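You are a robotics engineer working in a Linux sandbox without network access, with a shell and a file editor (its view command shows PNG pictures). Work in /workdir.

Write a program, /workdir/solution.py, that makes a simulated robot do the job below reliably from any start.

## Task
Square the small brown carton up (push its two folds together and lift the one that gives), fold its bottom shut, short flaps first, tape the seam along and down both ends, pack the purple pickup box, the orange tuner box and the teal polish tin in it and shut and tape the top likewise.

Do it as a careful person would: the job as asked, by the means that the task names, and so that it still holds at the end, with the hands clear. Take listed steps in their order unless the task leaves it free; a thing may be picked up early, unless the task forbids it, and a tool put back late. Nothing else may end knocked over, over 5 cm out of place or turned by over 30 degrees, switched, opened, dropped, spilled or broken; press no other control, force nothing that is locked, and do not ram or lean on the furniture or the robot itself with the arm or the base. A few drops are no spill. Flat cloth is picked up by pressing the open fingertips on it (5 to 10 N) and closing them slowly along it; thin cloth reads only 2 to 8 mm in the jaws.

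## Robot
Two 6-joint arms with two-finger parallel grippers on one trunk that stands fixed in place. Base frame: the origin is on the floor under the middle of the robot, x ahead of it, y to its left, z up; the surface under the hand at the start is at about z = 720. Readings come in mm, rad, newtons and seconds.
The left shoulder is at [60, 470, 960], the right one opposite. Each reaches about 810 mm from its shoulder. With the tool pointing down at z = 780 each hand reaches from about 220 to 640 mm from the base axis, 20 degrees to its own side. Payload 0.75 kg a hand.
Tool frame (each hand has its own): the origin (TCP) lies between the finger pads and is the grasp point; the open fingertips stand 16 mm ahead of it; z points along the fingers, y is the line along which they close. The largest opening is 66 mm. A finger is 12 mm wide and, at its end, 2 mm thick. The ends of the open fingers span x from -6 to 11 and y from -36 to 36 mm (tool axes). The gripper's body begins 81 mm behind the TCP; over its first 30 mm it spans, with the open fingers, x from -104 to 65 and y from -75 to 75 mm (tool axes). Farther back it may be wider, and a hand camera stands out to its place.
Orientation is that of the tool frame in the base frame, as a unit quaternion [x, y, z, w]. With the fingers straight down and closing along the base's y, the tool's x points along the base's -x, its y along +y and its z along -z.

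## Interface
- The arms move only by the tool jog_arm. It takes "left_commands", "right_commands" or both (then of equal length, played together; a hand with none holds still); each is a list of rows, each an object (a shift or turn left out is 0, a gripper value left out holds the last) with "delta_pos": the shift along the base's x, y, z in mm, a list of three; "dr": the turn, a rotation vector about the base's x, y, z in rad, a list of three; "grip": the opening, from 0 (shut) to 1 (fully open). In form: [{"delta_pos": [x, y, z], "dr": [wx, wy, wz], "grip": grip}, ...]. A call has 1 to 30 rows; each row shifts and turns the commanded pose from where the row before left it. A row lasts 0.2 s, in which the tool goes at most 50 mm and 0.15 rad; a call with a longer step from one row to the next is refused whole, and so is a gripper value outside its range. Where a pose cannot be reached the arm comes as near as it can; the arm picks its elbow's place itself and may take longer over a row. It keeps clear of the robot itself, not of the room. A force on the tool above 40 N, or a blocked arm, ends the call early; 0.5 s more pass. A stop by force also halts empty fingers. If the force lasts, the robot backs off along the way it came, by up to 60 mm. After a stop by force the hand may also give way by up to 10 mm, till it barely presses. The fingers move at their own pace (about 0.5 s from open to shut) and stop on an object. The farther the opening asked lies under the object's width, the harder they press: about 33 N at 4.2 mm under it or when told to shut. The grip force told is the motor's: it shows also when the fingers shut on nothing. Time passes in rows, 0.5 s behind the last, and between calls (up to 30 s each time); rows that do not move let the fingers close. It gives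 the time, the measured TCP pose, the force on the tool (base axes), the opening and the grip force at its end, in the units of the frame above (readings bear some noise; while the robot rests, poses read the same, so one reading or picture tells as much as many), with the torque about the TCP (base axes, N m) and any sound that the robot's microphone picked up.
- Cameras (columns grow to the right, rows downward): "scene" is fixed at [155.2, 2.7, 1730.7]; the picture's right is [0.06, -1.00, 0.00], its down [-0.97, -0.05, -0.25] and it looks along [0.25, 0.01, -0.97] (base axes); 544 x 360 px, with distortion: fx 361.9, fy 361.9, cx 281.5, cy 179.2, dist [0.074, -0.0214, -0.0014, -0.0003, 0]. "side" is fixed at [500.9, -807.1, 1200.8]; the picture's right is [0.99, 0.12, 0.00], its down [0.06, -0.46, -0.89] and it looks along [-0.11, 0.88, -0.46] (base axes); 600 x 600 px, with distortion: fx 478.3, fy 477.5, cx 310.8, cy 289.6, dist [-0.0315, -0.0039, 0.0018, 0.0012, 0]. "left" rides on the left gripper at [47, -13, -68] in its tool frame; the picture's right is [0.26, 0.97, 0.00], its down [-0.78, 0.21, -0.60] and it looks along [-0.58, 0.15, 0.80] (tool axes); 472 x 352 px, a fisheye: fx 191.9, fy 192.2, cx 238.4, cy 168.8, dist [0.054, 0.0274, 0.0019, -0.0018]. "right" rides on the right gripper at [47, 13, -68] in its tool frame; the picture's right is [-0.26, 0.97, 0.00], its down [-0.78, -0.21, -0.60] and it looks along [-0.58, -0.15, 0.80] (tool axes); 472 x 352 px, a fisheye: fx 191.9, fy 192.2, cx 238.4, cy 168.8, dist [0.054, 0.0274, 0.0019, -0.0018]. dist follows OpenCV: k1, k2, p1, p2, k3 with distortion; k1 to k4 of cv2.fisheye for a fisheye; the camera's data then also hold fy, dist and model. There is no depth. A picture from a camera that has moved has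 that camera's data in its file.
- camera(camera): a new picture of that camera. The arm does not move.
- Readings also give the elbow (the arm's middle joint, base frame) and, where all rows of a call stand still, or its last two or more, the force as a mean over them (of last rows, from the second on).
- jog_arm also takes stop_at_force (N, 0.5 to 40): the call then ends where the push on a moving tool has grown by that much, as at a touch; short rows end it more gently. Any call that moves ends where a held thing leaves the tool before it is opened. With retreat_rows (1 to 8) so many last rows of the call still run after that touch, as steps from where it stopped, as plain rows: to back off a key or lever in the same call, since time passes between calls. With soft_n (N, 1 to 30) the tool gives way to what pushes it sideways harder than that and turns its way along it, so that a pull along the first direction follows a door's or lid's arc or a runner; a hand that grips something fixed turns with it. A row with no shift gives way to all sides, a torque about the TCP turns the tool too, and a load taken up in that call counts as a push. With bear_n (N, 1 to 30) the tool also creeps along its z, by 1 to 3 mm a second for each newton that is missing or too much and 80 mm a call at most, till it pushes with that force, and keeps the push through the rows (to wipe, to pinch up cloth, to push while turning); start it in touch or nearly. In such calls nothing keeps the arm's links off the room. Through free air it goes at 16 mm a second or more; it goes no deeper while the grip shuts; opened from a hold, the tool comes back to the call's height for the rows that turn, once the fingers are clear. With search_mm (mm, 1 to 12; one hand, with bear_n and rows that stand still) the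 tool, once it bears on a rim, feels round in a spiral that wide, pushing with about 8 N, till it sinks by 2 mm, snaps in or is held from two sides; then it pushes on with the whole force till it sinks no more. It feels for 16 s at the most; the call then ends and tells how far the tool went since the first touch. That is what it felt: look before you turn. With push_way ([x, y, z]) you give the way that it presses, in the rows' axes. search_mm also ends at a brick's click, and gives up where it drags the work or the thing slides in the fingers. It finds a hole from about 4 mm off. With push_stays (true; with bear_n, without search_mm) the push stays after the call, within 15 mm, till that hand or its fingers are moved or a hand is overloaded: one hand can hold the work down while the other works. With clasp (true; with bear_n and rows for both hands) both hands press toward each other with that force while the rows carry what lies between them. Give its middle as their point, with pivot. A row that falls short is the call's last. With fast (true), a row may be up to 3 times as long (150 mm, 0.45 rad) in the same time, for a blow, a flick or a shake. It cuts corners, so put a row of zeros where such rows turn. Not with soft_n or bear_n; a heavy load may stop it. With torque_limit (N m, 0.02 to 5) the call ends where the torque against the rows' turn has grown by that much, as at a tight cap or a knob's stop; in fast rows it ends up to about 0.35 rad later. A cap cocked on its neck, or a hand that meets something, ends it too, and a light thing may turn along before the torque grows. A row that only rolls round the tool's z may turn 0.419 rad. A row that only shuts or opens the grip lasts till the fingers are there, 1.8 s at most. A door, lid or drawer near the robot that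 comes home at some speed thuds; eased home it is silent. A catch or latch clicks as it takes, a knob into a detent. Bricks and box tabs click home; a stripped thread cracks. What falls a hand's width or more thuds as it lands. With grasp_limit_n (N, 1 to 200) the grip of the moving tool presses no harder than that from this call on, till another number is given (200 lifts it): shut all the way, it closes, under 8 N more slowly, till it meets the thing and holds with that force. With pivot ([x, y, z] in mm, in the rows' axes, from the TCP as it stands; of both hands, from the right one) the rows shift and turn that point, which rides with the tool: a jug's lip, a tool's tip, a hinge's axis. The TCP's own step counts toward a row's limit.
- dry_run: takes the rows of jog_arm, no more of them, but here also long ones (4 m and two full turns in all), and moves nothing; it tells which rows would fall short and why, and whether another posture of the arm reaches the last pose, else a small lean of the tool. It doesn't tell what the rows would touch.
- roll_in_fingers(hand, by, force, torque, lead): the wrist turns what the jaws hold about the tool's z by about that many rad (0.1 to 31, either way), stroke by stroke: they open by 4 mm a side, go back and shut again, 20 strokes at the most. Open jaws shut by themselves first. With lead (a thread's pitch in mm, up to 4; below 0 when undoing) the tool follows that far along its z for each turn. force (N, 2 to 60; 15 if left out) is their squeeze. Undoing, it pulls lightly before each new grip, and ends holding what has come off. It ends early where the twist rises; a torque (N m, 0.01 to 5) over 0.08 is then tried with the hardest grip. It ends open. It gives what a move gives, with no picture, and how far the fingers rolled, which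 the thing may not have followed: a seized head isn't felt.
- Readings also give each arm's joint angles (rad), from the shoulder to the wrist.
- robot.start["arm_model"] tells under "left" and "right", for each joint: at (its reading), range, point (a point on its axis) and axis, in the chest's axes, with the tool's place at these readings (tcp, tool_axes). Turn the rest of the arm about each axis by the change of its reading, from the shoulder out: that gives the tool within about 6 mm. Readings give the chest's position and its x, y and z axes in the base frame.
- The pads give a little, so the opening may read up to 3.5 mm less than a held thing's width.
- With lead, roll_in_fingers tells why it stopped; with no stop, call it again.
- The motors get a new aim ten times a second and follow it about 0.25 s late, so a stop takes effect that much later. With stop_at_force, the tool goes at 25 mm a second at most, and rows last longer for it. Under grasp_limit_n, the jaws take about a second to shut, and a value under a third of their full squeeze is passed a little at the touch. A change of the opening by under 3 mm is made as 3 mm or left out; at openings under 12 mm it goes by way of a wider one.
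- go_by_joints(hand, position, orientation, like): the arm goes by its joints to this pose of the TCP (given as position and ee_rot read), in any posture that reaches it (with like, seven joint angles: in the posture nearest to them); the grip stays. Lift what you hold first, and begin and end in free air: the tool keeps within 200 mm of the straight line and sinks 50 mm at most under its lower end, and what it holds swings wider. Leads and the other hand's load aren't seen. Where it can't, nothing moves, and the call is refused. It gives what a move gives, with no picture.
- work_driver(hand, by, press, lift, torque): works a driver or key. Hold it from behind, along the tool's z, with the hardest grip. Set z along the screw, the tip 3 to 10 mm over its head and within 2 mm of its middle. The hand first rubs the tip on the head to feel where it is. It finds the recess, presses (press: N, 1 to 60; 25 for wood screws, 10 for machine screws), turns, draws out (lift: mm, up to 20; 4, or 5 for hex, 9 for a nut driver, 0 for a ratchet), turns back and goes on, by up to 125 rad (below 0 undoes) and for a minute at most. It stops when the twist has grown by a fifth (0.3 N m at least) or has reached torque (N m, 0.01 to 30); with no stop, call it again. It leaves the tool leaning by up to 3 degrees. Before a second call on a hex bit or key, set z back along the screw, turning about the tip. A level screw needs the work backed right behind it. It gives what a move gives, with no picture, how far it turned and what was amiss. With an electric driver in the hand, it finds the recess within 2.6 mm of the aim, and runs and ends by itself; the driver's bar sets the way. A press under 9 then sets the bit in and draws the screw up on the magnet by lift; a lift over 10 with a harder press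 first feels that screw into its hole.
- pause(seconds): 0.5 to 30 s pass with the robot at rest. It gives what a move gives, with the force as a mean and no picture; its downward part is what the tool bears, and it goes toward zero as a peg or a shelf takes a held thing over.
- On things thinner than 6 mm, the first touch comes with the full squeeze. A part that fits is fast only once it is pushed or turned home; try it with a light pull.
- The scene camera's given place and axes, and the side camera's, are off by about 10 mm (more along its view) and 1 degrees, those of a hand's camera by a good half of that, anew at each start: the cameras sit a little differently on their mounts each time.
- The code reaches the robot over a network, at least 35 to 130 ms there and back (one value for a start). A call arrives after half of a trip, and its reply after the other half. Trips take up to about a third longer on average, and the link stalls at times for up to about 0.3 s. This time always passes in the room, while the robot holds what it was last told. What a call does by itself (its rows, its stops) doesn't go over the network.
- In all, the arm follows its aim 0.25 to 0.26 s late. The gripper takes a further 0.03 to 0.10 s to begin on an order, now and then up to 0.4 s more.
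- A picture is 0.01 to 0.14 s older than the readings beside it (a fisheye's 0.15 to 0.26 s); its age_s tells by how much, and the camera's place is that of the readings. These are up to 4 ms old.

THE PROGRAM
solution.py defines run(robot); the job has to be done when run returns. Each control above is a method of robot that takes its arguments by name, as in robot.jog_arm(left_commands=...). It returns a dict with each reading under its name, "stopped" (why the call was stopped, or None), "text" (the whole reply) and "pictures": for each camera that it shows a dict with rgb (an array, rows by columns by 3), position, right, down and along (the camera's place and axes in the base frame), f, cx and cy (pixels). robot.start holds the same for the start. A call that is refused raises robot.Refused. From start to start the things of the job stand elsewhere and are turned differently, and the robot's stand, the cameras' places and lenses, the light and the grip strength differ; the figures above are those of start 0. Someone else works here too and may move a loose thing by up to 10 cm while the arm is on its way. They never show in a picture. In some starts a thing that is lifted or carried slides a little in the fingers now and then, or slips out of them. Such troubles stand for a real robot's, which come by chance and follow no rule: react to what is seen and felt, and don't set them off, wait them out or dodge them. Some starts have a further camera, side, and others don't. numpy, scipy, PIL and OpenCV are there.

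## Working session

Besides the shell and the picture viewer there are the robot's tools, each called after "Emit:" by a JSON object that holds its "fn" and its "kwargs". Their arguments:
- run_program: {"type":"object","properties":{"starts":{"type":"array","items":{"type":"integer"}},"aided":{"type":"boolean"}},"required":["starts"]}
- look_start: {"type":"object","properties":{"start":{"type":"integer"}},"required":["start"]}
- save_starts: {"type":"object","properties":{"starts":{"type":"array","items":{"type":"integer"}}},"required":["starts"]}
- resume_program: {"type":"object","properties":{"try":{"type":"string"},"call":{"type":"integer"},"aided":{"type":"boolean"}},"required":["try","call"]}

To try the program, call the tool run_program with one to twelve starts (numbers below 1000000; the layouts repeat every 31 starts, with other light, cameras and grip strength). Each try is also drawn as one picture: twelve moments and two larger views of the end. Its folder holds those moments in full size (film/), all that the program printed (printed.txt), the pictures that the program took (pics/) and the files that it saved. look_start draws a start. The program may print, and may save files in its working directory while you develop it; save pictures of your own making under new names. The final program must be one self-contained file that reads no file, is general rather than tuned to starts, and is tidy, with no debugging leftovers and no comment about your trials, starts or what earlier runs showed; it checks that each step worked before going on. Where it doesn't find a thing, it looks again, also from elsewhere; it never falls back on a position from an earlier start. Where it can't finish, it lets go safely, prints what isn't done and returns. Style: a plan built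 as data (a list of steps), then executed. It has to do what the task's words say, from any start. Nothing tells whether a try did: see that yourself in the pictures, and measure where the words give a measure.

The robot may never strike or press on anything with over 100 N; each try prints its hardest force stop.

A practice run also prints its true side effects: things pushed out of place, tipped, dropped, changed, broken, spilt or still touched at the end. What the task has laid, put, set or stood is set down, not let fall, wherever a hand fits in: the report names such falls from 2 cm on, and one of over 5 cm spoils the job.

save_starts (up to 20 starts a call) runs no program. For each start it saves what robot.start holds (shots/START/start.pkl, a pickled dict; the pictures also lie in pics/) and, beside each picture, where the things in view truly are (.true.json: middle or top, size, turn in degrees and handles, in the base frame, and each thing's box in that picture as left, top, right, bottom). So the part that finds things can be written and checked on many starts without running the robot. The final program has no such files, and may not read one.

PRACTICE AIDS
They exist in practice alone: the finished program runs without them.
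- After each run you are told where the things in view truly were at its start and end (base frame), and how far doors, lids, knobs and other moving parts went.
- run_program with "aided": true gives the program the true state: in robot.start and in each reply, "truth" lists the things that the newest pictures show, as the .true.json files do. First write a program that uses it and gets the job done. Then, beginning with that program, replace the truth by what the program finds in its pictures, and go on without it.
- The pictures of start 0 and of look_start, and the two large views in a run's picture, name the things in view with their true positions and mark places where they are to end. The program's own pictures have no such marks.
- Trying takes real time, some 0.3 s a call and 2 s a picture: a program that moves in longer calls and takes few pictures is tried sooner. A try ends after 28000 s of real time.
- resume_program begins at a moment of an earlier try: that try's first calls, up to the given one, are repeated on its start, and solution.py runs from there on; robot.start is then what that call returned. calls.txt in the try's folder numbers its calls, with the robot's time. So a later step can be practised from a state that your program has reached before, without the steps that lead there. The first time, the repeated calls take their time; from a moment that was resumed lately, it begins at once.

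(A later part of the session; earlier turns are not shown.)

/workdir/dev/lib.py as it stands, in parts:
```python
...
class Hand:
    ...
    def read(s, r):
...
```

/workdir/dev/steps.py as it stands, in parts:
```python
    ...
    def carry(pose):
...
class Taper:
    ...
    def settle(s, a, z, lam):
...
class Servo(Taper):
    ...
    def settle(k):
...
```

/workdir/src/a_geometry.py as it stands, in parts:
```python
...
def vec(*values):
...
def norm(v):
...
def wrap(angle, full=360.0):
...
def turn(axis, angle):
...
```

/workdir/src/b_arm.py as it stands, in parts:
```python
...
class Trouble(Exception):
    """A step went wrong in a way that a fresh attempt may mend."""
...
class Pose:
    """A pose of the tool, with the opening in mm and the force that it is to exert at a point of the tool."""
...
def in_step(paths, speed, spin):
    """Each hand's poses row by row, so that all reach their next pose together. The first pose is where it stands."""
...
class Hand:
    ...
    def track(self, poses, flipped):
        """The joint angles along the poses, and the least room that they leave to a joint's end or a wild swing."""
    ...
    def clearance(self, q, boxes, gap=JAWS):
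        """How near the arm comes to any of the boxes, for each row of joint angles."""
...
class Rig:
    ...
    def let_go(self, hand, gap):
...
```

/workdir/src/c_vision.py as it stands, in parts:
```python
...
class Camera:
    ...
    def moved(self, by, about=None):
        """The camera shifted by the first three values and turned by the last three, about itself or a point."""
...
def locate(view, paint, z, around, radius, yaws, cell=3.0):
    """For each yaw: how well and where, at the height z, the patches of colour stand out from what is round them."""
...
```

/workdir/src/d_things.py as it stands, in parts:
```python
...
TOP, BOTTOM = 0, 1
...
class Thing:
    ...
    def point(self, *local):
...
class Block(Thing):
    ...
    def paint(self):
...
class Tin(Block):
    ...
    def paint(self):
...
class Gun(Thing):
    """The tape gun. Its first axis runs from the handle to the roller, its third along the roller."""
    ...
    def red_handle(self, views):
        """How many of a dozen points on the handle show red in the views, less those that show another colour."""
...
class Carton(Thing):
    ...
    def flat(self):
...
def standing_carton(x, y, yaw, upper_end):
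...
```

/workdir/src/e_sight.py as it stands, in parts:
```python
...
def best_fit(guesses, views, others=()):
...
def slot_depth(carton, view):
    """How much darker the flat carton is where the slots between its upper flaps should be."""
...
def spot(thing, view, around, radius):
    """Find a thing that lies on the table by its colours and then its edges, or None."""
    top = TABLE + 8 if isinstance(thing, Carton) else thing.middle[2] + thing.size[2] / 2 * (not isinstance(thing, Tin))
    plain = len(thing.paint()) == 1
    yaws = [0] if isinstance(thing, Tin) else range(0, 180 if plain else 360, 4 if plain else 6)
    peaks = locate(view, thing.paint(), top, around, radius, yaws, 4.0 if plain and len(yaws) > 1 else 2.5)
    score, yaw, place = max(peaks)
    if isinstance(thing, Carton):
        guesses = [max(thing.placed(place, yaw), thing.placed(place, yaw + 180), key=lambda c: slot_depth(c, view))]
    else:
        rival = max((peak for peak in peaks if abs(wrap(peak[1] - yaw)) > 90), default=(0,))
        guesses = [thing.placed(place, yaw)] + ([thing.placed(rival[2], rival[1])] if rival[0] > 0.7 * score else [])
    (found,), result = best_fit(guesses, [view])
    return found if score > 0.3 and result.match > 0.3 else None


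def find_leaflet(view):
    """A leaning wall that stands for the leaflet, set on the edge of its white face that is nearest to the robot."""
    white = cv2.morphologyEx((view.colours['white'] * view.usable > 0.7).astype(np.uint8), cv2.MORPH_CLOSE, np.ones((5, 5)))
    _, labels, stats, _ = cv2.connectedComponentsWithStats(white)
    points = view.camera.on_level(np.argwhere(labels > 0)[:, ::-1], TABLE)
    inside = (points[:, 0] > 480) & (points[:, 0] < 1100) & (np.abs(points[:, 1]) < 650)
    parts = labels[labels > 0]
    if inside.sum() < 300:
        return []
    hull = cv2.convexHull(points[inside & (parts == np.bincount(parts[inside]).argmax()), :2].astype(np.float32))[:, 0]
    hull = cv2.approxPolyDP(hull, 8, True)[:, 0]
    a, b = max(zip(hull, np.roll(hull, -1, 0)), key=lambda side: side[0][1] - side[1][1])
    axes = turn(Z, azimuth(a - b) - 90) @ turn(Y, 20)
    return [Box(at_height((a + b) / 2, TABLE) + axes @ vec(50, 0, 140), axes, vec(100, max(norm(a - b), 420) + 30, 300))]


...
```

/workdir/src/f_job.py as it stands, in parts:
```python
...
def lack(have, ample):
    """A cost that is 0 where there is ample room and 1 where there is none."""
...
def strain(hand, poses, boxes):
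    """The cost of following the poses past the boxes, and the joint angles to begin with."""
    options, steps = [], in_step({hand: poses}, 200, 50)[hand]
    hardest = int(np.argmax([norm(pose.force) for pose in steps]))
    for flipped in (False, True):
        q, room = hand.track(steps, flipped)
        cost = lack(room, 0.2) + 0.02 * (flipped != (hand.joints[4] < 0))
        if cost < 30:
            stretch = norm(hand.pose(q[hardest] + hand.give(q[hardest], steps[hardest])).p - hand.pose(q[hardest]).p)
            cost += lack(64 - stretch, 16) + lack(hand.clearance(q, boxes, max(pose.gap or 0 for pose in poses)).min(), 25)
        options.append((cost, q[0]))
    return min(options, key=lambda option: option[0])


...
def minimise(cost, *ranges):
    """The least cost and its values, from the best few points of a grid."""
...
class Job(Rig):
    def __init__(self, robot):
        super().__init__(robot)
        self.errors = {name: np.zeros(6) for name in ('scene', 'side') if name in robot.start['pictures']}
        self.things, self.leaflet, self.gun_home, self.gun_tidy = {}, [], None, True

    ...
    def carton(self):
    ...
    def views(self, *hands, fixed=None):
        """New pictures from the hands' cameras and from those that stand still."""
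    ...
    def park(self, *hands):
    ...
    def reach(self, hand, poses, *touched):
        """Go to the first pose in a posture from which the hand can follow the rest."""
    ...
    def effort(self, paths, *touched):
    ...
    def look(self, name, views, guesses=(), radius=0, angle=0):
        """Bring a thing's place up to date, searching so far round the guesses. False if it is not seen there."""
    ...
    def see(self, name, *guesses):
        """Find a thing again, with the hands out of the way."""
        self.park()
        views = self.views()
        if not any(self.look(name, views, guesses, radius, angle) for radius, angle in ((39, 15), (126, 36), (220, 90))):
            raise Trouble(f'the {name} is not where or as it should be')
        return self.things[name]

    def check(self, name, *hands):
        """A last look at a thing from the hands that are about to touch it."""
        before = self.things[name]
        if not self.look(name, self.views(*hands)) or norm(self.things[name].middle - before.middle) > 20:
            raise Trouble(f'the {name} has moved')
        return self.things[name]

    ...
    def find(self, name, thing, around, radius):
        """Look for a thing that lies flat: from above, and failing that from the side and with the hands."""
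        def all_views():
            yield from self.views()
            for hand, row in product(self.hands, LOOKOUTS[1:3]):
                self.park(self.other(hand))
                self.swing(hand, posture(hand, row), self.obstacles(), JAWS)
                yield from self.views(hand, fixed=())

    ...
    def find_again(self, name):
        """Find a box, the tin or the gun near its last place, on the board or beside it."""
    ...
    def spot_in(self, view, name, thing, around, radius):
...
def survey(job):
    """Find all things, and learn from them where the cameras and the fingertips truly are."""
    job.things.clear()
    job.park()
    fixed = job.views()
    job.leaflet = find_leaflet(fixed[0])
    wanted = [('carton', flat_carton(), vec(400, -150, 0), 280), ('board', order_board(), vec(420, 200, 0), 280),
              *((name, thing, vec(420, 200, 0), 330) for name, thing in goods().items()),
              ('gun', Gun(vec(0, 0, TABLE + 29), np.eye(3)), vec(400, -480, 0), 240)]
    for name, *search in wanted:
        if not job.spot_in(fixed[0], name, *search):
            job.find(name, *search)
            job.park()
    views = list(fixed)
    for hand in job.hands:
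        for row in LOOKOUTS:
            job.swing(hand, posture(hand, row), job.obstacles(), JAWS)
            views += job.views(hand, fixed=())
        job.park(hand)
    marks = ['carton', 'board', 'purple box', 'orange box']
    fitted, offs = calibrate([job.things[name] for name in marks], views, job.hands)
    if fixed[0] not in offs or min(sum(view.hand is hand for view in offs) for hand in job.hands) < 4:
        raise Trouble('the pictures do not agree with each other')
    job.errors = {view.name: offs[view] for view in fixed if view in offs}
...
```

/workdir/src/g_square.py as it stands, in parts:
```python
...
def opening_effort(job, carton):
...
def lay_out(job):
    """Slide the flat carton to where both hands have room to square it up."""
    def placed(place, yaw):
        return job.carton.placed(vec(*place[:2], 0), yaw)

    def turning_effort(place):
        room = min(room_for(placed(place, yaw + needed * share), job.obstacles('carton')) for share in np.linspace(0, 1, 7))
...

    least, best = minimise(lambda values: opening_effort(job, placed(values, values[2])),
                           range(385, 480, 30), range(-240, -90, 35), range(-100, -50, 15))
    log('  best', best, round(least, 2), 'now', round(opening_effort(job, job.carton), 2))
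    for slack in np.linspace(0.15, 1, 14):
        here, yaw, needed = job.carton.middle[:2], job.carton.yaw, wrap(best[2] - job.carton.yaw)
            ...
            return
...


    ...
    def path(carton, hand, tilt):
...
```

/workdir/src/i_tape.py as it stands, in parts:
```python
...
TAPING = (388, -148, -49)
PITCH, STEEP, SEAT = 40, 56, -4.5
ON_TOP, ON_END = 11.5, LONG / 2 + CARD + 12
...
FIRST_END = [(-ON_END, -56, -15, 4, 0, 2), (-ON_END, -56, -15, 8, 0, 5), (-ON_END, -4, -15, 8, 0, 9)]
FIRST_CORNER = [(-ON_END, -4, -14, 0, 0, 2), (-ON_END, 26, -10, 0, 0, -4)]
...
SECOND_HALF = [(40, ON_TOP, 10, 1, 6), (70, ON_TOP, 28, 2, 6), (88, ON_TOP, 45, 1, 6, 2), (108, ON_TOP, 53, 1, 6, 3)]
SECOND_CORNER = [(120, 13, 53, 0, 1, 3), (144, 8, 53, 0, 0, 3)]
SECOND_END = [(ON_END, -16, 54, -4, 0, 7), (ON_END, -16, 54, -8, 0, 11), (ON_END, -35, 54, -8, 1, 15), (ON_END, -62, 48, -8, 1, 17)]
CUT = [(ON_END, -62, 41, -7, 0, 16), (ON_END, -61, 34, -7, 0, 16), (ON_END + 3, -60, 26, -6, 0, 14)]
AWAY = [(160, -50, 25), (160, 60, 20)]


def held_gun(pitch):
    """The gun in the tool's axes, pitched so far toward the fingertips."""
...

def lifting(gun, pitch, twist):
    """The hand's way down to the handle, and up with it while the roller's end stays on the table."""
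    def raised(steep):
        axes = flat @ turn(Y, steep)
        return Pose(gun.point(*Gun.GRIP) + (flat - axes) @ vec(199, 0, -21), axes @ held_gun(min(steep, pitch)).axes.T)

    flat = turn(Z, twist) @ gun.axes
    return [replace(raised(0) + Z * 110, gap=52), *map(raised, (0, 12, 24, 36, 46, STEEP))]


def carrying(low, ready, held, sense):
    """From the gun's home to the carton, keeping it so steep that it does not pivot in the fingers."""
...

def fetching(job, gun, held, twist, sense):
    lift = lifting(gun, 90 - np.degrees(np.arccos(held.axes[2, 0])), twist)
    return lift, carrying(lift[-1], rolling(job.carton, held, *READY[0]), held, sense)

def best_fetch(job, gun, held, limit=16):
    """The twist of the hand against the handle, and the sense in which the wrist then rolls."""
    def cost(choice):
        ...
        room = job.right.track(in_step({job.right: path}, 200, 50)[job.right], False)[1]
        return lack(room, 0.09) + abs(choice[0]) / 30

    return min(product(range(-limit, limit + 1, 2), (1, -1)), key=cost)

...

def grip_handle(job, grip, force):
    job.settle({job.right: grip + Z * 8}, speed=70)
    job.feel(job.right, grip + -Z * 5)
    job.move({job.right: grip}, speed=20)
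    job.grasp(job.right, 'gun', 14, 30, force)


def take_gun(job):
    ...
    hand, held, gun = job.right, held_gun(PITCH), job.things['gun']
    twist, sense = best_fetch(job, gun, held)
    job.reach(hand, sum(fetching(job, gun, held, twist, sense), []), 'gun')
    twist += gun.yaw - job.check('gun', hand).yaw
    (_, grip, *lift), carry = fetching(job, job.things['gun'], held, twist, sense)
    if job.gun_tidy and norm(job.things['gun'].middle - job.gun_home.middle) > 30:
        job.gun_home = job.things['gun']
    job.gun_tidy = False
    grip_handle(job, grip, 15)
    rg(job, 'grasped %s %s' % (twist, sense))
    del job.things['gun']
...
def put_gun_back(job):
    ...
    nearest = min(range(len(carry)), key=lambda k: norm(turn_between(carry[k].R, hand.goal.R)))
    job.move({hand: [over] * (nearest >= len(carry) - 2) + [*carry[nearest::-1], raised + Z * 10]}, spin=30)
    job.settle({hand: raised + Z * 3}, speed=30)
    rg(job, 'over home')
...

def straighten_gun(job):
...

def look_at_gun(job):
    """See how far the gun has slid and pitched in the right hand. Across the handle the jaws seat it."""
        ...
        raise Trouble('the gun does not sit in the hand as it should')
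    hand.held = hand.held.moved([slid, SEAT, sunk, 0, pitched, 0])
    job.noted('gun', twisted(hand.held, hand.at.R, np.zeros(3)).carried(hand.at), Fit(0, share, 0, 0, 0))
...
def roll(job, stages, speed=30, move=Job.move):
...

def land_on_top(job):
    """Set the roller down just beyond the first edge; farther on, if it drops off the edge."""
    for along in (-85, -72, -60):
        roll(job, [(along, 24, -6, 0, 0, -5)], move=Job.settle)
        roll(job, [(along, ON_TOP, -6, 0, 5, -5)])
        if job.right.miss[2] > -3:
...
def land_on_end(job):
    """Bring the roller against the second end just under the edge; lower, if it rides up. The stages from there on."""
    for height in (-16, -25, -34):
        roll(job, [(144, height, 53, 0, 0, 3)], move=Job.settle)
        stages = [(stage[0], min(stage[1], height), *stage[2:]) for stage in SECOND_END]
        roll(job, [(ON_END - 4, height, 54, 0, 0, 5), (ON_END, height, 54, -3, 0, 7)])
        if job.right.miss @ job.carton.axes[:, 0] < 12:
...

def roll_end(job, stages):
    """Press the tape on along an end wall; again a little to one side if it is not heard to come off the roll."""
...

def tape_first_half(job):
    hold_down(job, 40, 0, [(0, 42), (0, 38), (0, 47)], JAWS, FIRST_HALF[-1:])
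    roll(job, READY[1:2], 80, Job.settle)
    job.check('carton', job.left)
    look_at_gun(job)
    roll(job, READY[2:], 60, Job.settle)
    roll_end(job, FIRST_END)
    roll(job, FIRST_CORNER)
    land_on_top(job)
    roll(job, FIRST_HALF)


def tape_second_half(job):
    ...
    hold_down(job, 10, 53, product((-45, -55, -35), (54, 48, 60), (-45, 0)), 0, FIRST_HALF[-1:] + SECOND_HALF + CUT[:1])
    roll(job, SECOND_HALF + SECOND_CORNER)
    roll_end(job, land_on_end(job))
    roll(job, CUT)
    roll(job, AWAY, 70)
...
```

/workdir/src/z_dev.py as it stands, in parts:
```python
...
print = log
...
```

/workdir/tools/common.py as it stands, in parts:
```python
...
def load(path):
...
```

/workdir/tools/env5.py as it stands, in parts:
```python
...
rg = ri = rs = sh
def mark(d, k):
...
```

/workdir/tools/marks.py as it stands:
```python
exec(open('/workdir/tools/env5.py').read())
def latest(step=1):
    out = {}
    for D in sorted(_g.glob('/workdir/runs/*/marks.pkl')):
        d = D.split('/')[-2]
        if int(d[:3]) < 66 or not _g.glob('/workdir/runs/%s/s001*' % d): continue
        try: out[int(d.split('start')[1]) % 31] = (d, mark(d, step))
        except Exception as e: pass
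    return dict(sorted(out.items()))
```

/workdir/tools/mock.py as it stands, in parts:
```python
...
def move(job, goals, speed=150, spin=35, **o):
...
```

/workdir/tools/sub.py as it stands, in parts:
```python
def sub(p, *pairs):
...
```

```bash
cd /workdir; for P in "4), 0.08, 0.16" "3), 0.05, 0.14"; do sed -i -E "s/(maps\['pale'\] = above\(weakest - cv2.GaussianBlur\(weakest, \(0, 0\), ).*/\1$P)/" src/c_vision.py; timeout 280 python3 /tmp/s.py | head -2; done
```

```text
purple box 26 lowest score [(0.44, 0.81, 0.34, 15, 12), (0.46, 0.78, 0.37, 33, 32), (0.6, 0.68, 0.36, 20, 53), (0.62, 0.7, 0.32, 21, 5), (0.62, 0.79, 0.31, 16, 36)] lowest match [0.62, 0.65, 0.66, 0.68] false [0.38, 0.38, 0.38, 0.4, 0.41] far []
orange box 26 lowest score [(0.32, 0.77, 0.31, 3, 32), (0.52, 0.71, 0.32, 3, 35), (0.56, 0.74, 0.27, 0, 40), (0.58, 0.83, 0.31, 1, 1), (0.59, 0.75, 0.25, 1, 34)] lowest match [0.65, 0.65, 0.66, 0.67] false [0.3, 0.31, 0.31, 0.31, 0.32] far []
purple box 26 lowest score [(0.39, 0.81, 0.3, 15, 12), (0.42, 0.78, 0.33, 33, 32), (0.56, 0.79, 0.29, 16, 36), (0.57, 0.68, 0.32, 20, 53), (0.58, 0.7, 0.29, 21, 5)] lowest match [0.62, 0.65, 0.66, 0.68] false [0.34, 0.34, 0.35, 0.37, 0.38] far []
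orange box 26 lowest score [(0.29, 0.77, 0.27, 3, 32), (0.5, 0.71, 0.31, 3, 35), (0.5, 0.74, 0.25, 0, 40), (0.54, 0.83, 0.31, 1, 1), (0.56, 0.75, 0.24, 1, 34)] lowest match [0.65, 0.65, 0.66, 0.67] false [0.28, 0.3, 0.3, 0.31, 0.31] far []
```

```bash
cd /workdir; sed -i -E "s/(maps\['pale'\] = above\(weakest - cv2.GaussianBlur\(weakest, \(0, 0\), ).*/\14), 0.08, 0.16)/" src/c_vision.py; cat > /tmp/e4.py <<'EOF'
exec(open('/workdir/tools/sub.py').read())
s = open('/workdir/src/e_sight.py').read(); a = s.index("    peaks = locate(view, thing.paint()"); b = s.index("def find_leaflet")
s = s[:a] + '''    peaks = locate(view, thing.paint(), top, around, radius, yaws, 4.0 if plain and len(yaws) > 1 else 2.5)
    peaks, fits = sorted(peaks, key=lambda peak: -peak[0]), []
    for k, (score, yaw, place) in enumerate(peaks):
        if score < max(0.25, 0.8 * peaks[0][0]) or len(fits) > 3 or any(abs(wrap(yaw - peak[1])) < 20 for peak in peaks[:k]):
            continue
        guess = thing.placed(place, yaw)
        if isinstance(thing, Carton):
            guess = max(guess, guess.moved([0, 0, 180]), key=lambda carton: slot_depth(carton, view))
        (found,), result = best_fit([guess], [view])
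        if result.match > 0.3 and (not isinstance(thing, Gun) or found.red_handle([view]) > 3):
            fits.append((score + result.match / 3, found))
    return max(fits, key=lambda found: found[0])[1] if fits else None


''' + s[b:]
open('/workdir/src/e_sight.py', 'w').write(s)
sub('f_job.py',
("""    def check(self, name, *hands):
""", """    def check(self, name, *hands, fixed=None):
"""),
("self.look(name, self.views(*hands)) or", "self.look(name, self.views(*hands, fixed=fixed)) or"),
("""            yield from self.views()
            for hand, row""", """            yield from self.views()
            yield from self.views(self.right if name == 'gun' else self.left, fixed=())
            for hand, row"""),
("""        self.park()
        self.look(name, self.views())
        return self.things[name]
""", """        self.park()
        self.look(name, self.views(*[self.right] * (name == 'gun')))
        return self.things[name]
"""),
("""    for name, *search in wanted:
        if name not in marks or not job.look(name, views):
            if not job.spot_in(views[0], name, *search):
                job.find(name, *search)
            job.look(name, views)
    job.gun_home = job.things['gun']
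""", """    for name, *search in wanted[:-1]:
        if name not in marks or not job.look(name, views):
            if not job.spot_in(views[0], name, *search):
                job.find(name, *search)
            job.look(name, views)
    job.gun_home = job.find_again('gun')
"""),
("cost += lack(64 - stretch, 16)", "cost += lack(62 - stretch, 12)"),
)
sub('i_tape.py',
("PITCH, STEEP, SEAT = 40, 56, -4.5", "PITCH, STEEP, SEAT = 40, 67, -4.5"),
("""FIRST_CORNER = [(-ON_END, -4, -14, 0, 0, 2), (-ON_END, 26, -10, 0, 0, -4)]
FIRST_HALF = [(-60, ON_TOP, 0, 1, 5), (-12, ON_TOP, 0, 1, 5), (-12, ON_TOP, 0, 0, 5)]
SECOND_HALF = [(40, ON_TOP, 10, 1, 6), (70, ON_TOP, 28, 2, 6), (88, ON_TOP, 45, 1, 6, 2), (108, ON_TOP, 53, 1, 6, 3)]
SECOND_CORNER = [(120, 13, 53, 0, 1, 3), (144, 8, 53, 0, 0, 3)]
SECOND_END = [(ON_END, -16, 54, -4, 0, 7), (ON_END, -16, 54, -8, 0, 11), (ON_END, -35, 54, -8, 1, 15), (ON_END, -62, 48, -8, 1, 17)]
CUT = [(ON_END, -62, 41, -7, 0, 16), (ON_END, -61, 34, -7, 0, 16), (ON_END + 3, -60, 26, -6, 0, 14)]
AWAY = [(160, -50, 25), (160, 60, 20)]
""", """FIRST_CORNER = [(-ON_END, -4, -14, 0, 0, 2), (-135, 24, -14)]
FIRST_HALF = [(-60, ON_TOP, 0, 1, 5, 7), (-12, ON_TOP, 0, 1, 5, 7), (-12, ON_TOP, 0, 0, 5, 7)]
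SECOND_HALF = [(40, ON_TOP, 10, 1, 6, 8), (70, ON_TOP, 28, 2, 6, 9), (88, ON_TOP, 45, 1, 6, 11), (108, ON_TOP, 53, 1, 6, 12)]
SECOND_CORNER = [(120, 13, 53, 0, 1, 12), (144, 8, 53, 0, 0, 12)]
SECOND_END = [(ON_END, -16, 54, -4, 0, 16), (ON_END, -16, 54, -8, 0, 20), (ON_END, -35, 54, -8, 1, 24), (ON_END, -62, 48, -8, 1, 26)]
CUT = [(ON_END, -62, 41, -7, 0, 25), (ON_END, -61, 34, -7, 0, 25), (ON_END + 3, -60, 26, -6, 0, 23)]
AWAY = [(160, -50, 25, 0, 0, 9), (160, 60, 20)]
"""),
("""def lifting(gun, pitch, twist):
    \"\"\"The hand's way down to the handle, and up with it while the roller's end stays on the table.\"\"\"
    def raised(steep):
        axes = flat @ turn(Y, steep)
        return Pose(gun.point(*Gun.GRIP) + (flat - axes) @ vec(199, 0, -21), axes @ held_gun(min(steep, pitch)).axes.T)
""", """def lifting(gun, pitch, twist, draw=0):
    \"\"\"The hand's way down to the handle, and up with it while the roller's end stays on the table, drawn so far back.\"\"\"
    def raised(steep):
        axes = flat @ turn(Y, steep)
        shift = (flat - axes) @ vec(199, 0, -21) - flat[:, 0] * np.interp(steep, (0, 24), (0, draw))
        return Pose(gun.point(*Gun.GRIP) + shift, axes @ held_gun(min(steep, pitch)).axes.T)
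"""),
("(0, 12, 24, 36, 46, STEEP)", "(0, 12, 24, 36, 46, 56, STEEP)"),
("""def fetching(job, gun, held, twist, sense):
    lift = lifting(gun, 90 - np.degrees(np.arccos(held.axes[2, 0])), twist)
""", """def fetching(job, gun, held, twist, draw, sense):
    lift = lifting(gun, 90 - np.degrees(np.arccos(held.axes[2, 0])), twist, draw)
"""),
("The twist of the hand against the handle, and the sense in which", "The twist of the hand against the handle, how far it draws the gun back, and the sense in which"),
("""        return lack(room, 0.09) + abs(choice[0]) / 30

    return min(product(range(-limit, limit + 1, 2), (1, -1)), key=cost)""", """        return lack(room, 0.09) + abs(choice[0]) / 30 + choice[1] / 300

    return min(product(range(-limit, limit + 1, 2), (0, 30, 60, 90), (1, -1)), key=cost)"""),
("""    twist, sense = best_fetch(job, gun, held)
    job.reach(hand, sum(fetching(job, gun, held, twist, sense), []), 'gun')
    twist += gun.yaw - job.check('gun', hand).yaw
    (_, grip, *lift), carry = fetching(job, job.things['gun'], held, twist, sense)
""", """    twist, draw, sense = best_fetch(job, gun, held)
    job.reach(hand, sum(fetching(job, gun, held, twist, draw, sense), []), 'gun')
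    twist += gun.yaw - job.check('gun', hand, fixed=()).yaw
    (_, grip, *lift), carry = fetching(job, job.things['gun'], held, twist, draw, sense)
"""),
("'grasped %s %s' % (twist, sense)", "'grasped %s %s/%s' % (twist, sense, draw)"),
("""    job.move({hand: [over] * (nearest >= len(carry) - 2) + [*carry[nearest::-1], raised + Z * 10]}, spin=30)
""", """    way = [over + Z * 35, carry[-1] + Z * 35] * (nearest >= len(carry) - 2) + carry[nearest::-1]
    job.move({hand: [*way, raised + Z * 10]}, spin=30)
"""),
("""def look_at_gun(job):""", """def look_at_gun(job, seat=0):"""),
("[slid, SEAT, sunk", "[slid, seat, sunk"),
("    job.check('carton', job.left)\n    look_at_gun(job)", "    job.check('carton', job.left)\n    look_at_gun(job, SEAT)"),
("""    roll(job, FIRST_CORNER)
    land_on_top(job)
    roll(job, FIRST_HALF)
""", """    roll(job, FIRST_CORNER)
    look_at_gun(job)
    land_on_top(job)
    roll_on(job, FIRST_HALF)
"""),
("(along, 24, -6, 0, 0, -5)", "(along, 24, -6, 0, 0, 2)"), ("(along, ON_TOP, -6, 0, 5, -5)", "(along, ON_TOP, -6, 0, 5, 2)"),
("(144, height, 53, 0, 0, 3)", "(144, height, 53, 0, 0, 12)"), ("(ON_END - 4, height, 54, 0, 0, 5), (ON_END, height, 54, -3, 0, 7)", "(ON_END - 4, height, 54, 0, 0, 14), (ON_END, height, 54, -3, 0, 16)"),
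("""    roll(job, SECOND_HALF + SECOND_CORNER)
""", """    roll_on(job, SECOND_HALF)
    roll(job, SECOND_CORNER)
"""),
("""def land_on_top(job):""", """def roll_on(job, stages):
    \"\"\"Roll, and listen for the tape coming off the roll.\"\"\"
    job.sounds = ''
    roll(job, stages)
    if 'rip' not in job.sounds:
        raise Trouble('the tape does not take hold')


def land_on_top(job):"""),
)
s = open('/workdir/src/i_tape.py').read()
a = s.index("def roll_end"); b = s.index("def tape_first_half"); s = s[:a] + s[b:]
s = s.replace("    roll_end(job, FIRST_END)\n", "    roll_on(job, FIRST_END)\n").replace("    roll_end(job, land_on_end(job))\n", "    roll_on(job, land_on_end(job))\n")
a = s.index("def straighten_gun"); b = s.index("def look_at_gun")
s = s[:a] + '''def slide_gun(job, goal):
    """Take the lying gun by its handle and slide it to the goal, turned as nearly like it as the wrist allows."""
    def sliding(gun, twists):
        return [*lifting(gun, 0, twists[0])[:2], lifting(goal, 0, twists[1])[1]]

    hand, gun = job.right, job.things['gun']
    twists = min(product(range(-16, 17, 8), repeat=2),
                 key=lambda twists: job.effort({hand: sliding(gun, twists)}, 'gun') + np.abs(twists).sum() / 50)
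    job.reach(hand, sliding(gun, twists), 'gun')
    _, grip, end = sliding(job.check('gun', hand, fixed=()), twists)
    grip_handle(job, grip, 200)
    job.settle({hand: end}, speed=40, spin=12)
    rg(job, 'slid')
    job.let_go(hand, 52)
    job.things['gun'] = goal
    job.shift({hand: Z * 110}, speed=90)
    job.find_again('gun')


def straighten_gun(job):
    """Slide the gun to where it was taken from, if it has come down elsewhere."""
    for _ in range(3):
        gun, home = job.things['gun'], job.gun_home
        job.gun_tidy = norm(gun.middle - home.middle) < 34 and abs(wrap(gun.yaw - home.yaw)) < 24
        if job.gun_tidy:
            return
        slide_gun(job, home)
    raise Trouble('the gun does not slide into its place')


''' + s[b:]
s = s.replace("""    if job.gun_tidy and norm(job.things['gun'].middle - job.gun_home.middle) > 30:
        job.gun_home = job.things['gun']
    job.gun_tidy = False
""", "").replace("""def grip_handle(job, grip, force):
""", """def grip_handle(job, grip, force):
    \"\"\"Grasp the lying gun. If someone else has moved it, it now belongs where it lies.\"\"\"
    if job.gun_left and norm(job.things['gun'].middle - job.gun_left.middle) > 25:
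        job.gun_home = job.things['gun']
    job.gun_left = None
""").replace("""        job.gun_tidy = norm(gun.middle - home.middle) < 34 and abs(wrap(gun.yaw - home.yaw)) < 24
        if job.gun_tidy:
            return
""", """        if norm(gun.middle - home.middle) < 34 and abs(wrap(gun.yaw - home.yaw)) < 24:
            job.gun_left = gun
            return
""")
open('/workdir/src/i_tape.py', 'w').write(s)
sub('f_job.py', ("self.gun_home, self.gun_tidy = {}, [], None, True", "self.gun_home, self.gun_left = {}, [], None, None"), ("    job.gun_home = job.find_again('gun')", "    job.gun_home = job.gun_left = job.find_again('gun')"))
sub('g_square.py',
("""    least, best = minimise(lambda values: opening_effort(job, placed(values, values[2])),
                           range(385, 480, 30), range(-240, -90, 35), range(-100, -50, 15))
""", """    def best_place(job):
        return minimise(lambda values: opening_effort(job, placed(values, values[2])),
                        range(385, 480, 30), range(-240, -90, 35), range(-100, -50, 15))

    if not job.carton.flat:
        return
    least, best = best_place(job)
    roomier, aside = copy(job), job.gun_home.moved([0, -60, 0])
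    roomier.things = {**job.things, 'gun': aside}
    if least > 1 and best_place(roomier)[0] < least - 0.6:
        slide_gun(job, aside)
        least, best = best_place(job)
"""),
('''"""Slide the flat carton to where both hands have room to square it up."""''', '''"""Slide the flat carton to where both hands have room to square it up, and the gun aside if it is in their way."""'''),
)
EOF
python3 /tmp/e4.py; cat > /tmp/f.py <<'EOF'
exec(open('/workdir/tools/marks.py').read())
G = pickle.load(open('/workdir/tools/guns.pkl', 'rb')); job = mark('080_start44', 5); job.things['carton'] = standing_carton(*TAPING, BOTTOM); held = held_gun(PITCH); o = []
for s, (c, yaw, _) in G.items():
    gun = job.things['gun'].placed(vec(*c, 0), yaw); ch = best_fetch(job, gun, held); path = sum(fetching(job, gun, held, *ch), []); q, room = job.right.track(in_step({job.right: path}, 200, 50)[job.right], False)
    back = [path[-1] + Z * 35, path[-1] + (Z * 35 - job.carton.axes[:, 0] * 350)]
    o.append('%d:%s %.2f cl%d' % (s, ch, room, job.right.carrying(held).clearance(q[len(q) // 3:], []).min()))
print(*o, sep=' | '); print('back', job.right.track(in_step({job.right: back}, 200, 50)[job.right], False)[1])
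EOF
python3 /tmp/f.py
```

```text
8:(-16, 30, -1) 0.07 cl190 | 0:(-16, 30, -1) 0.05 cl194 | 1:(6, 60, 1) 0.08 cl259 | 12:(-2, 0, -1) 0.07 cl161 | 17:(0, 0, 1) 0.18 cl259 | 2:(16, 90, 1) 0.06 cl270 | 24:(-16, 30, -1) 0.08 cl213 | 27:(0, 90, 1) 0.12 cl265 | 3:(0, 0, 1) 0.23 cl248 | 30:(16, 0, 1) 0.03 cl251 | 5:(0, 30, -1) 0.09 cl204 | 7:(-2, 30, -1) 0.07 cl262 | 25:(-16, 90, -1) 0.06 cl170 | 21:(-16, 90, -1) 0.00 cl219 | 9:(-16, 0, -1) 0.00 cl166 | 22:(0, 90, 1) 0.13 cl261 | 4:(0, 90, -1) 0.07 cl235 | 6:(-6, 30, -1) 0.06 cl262 | 10:(0, 60, -1) 0.11 cl227 | 13:(14, 0, 1) 0.08 cl268
back 0.521633304999513
```

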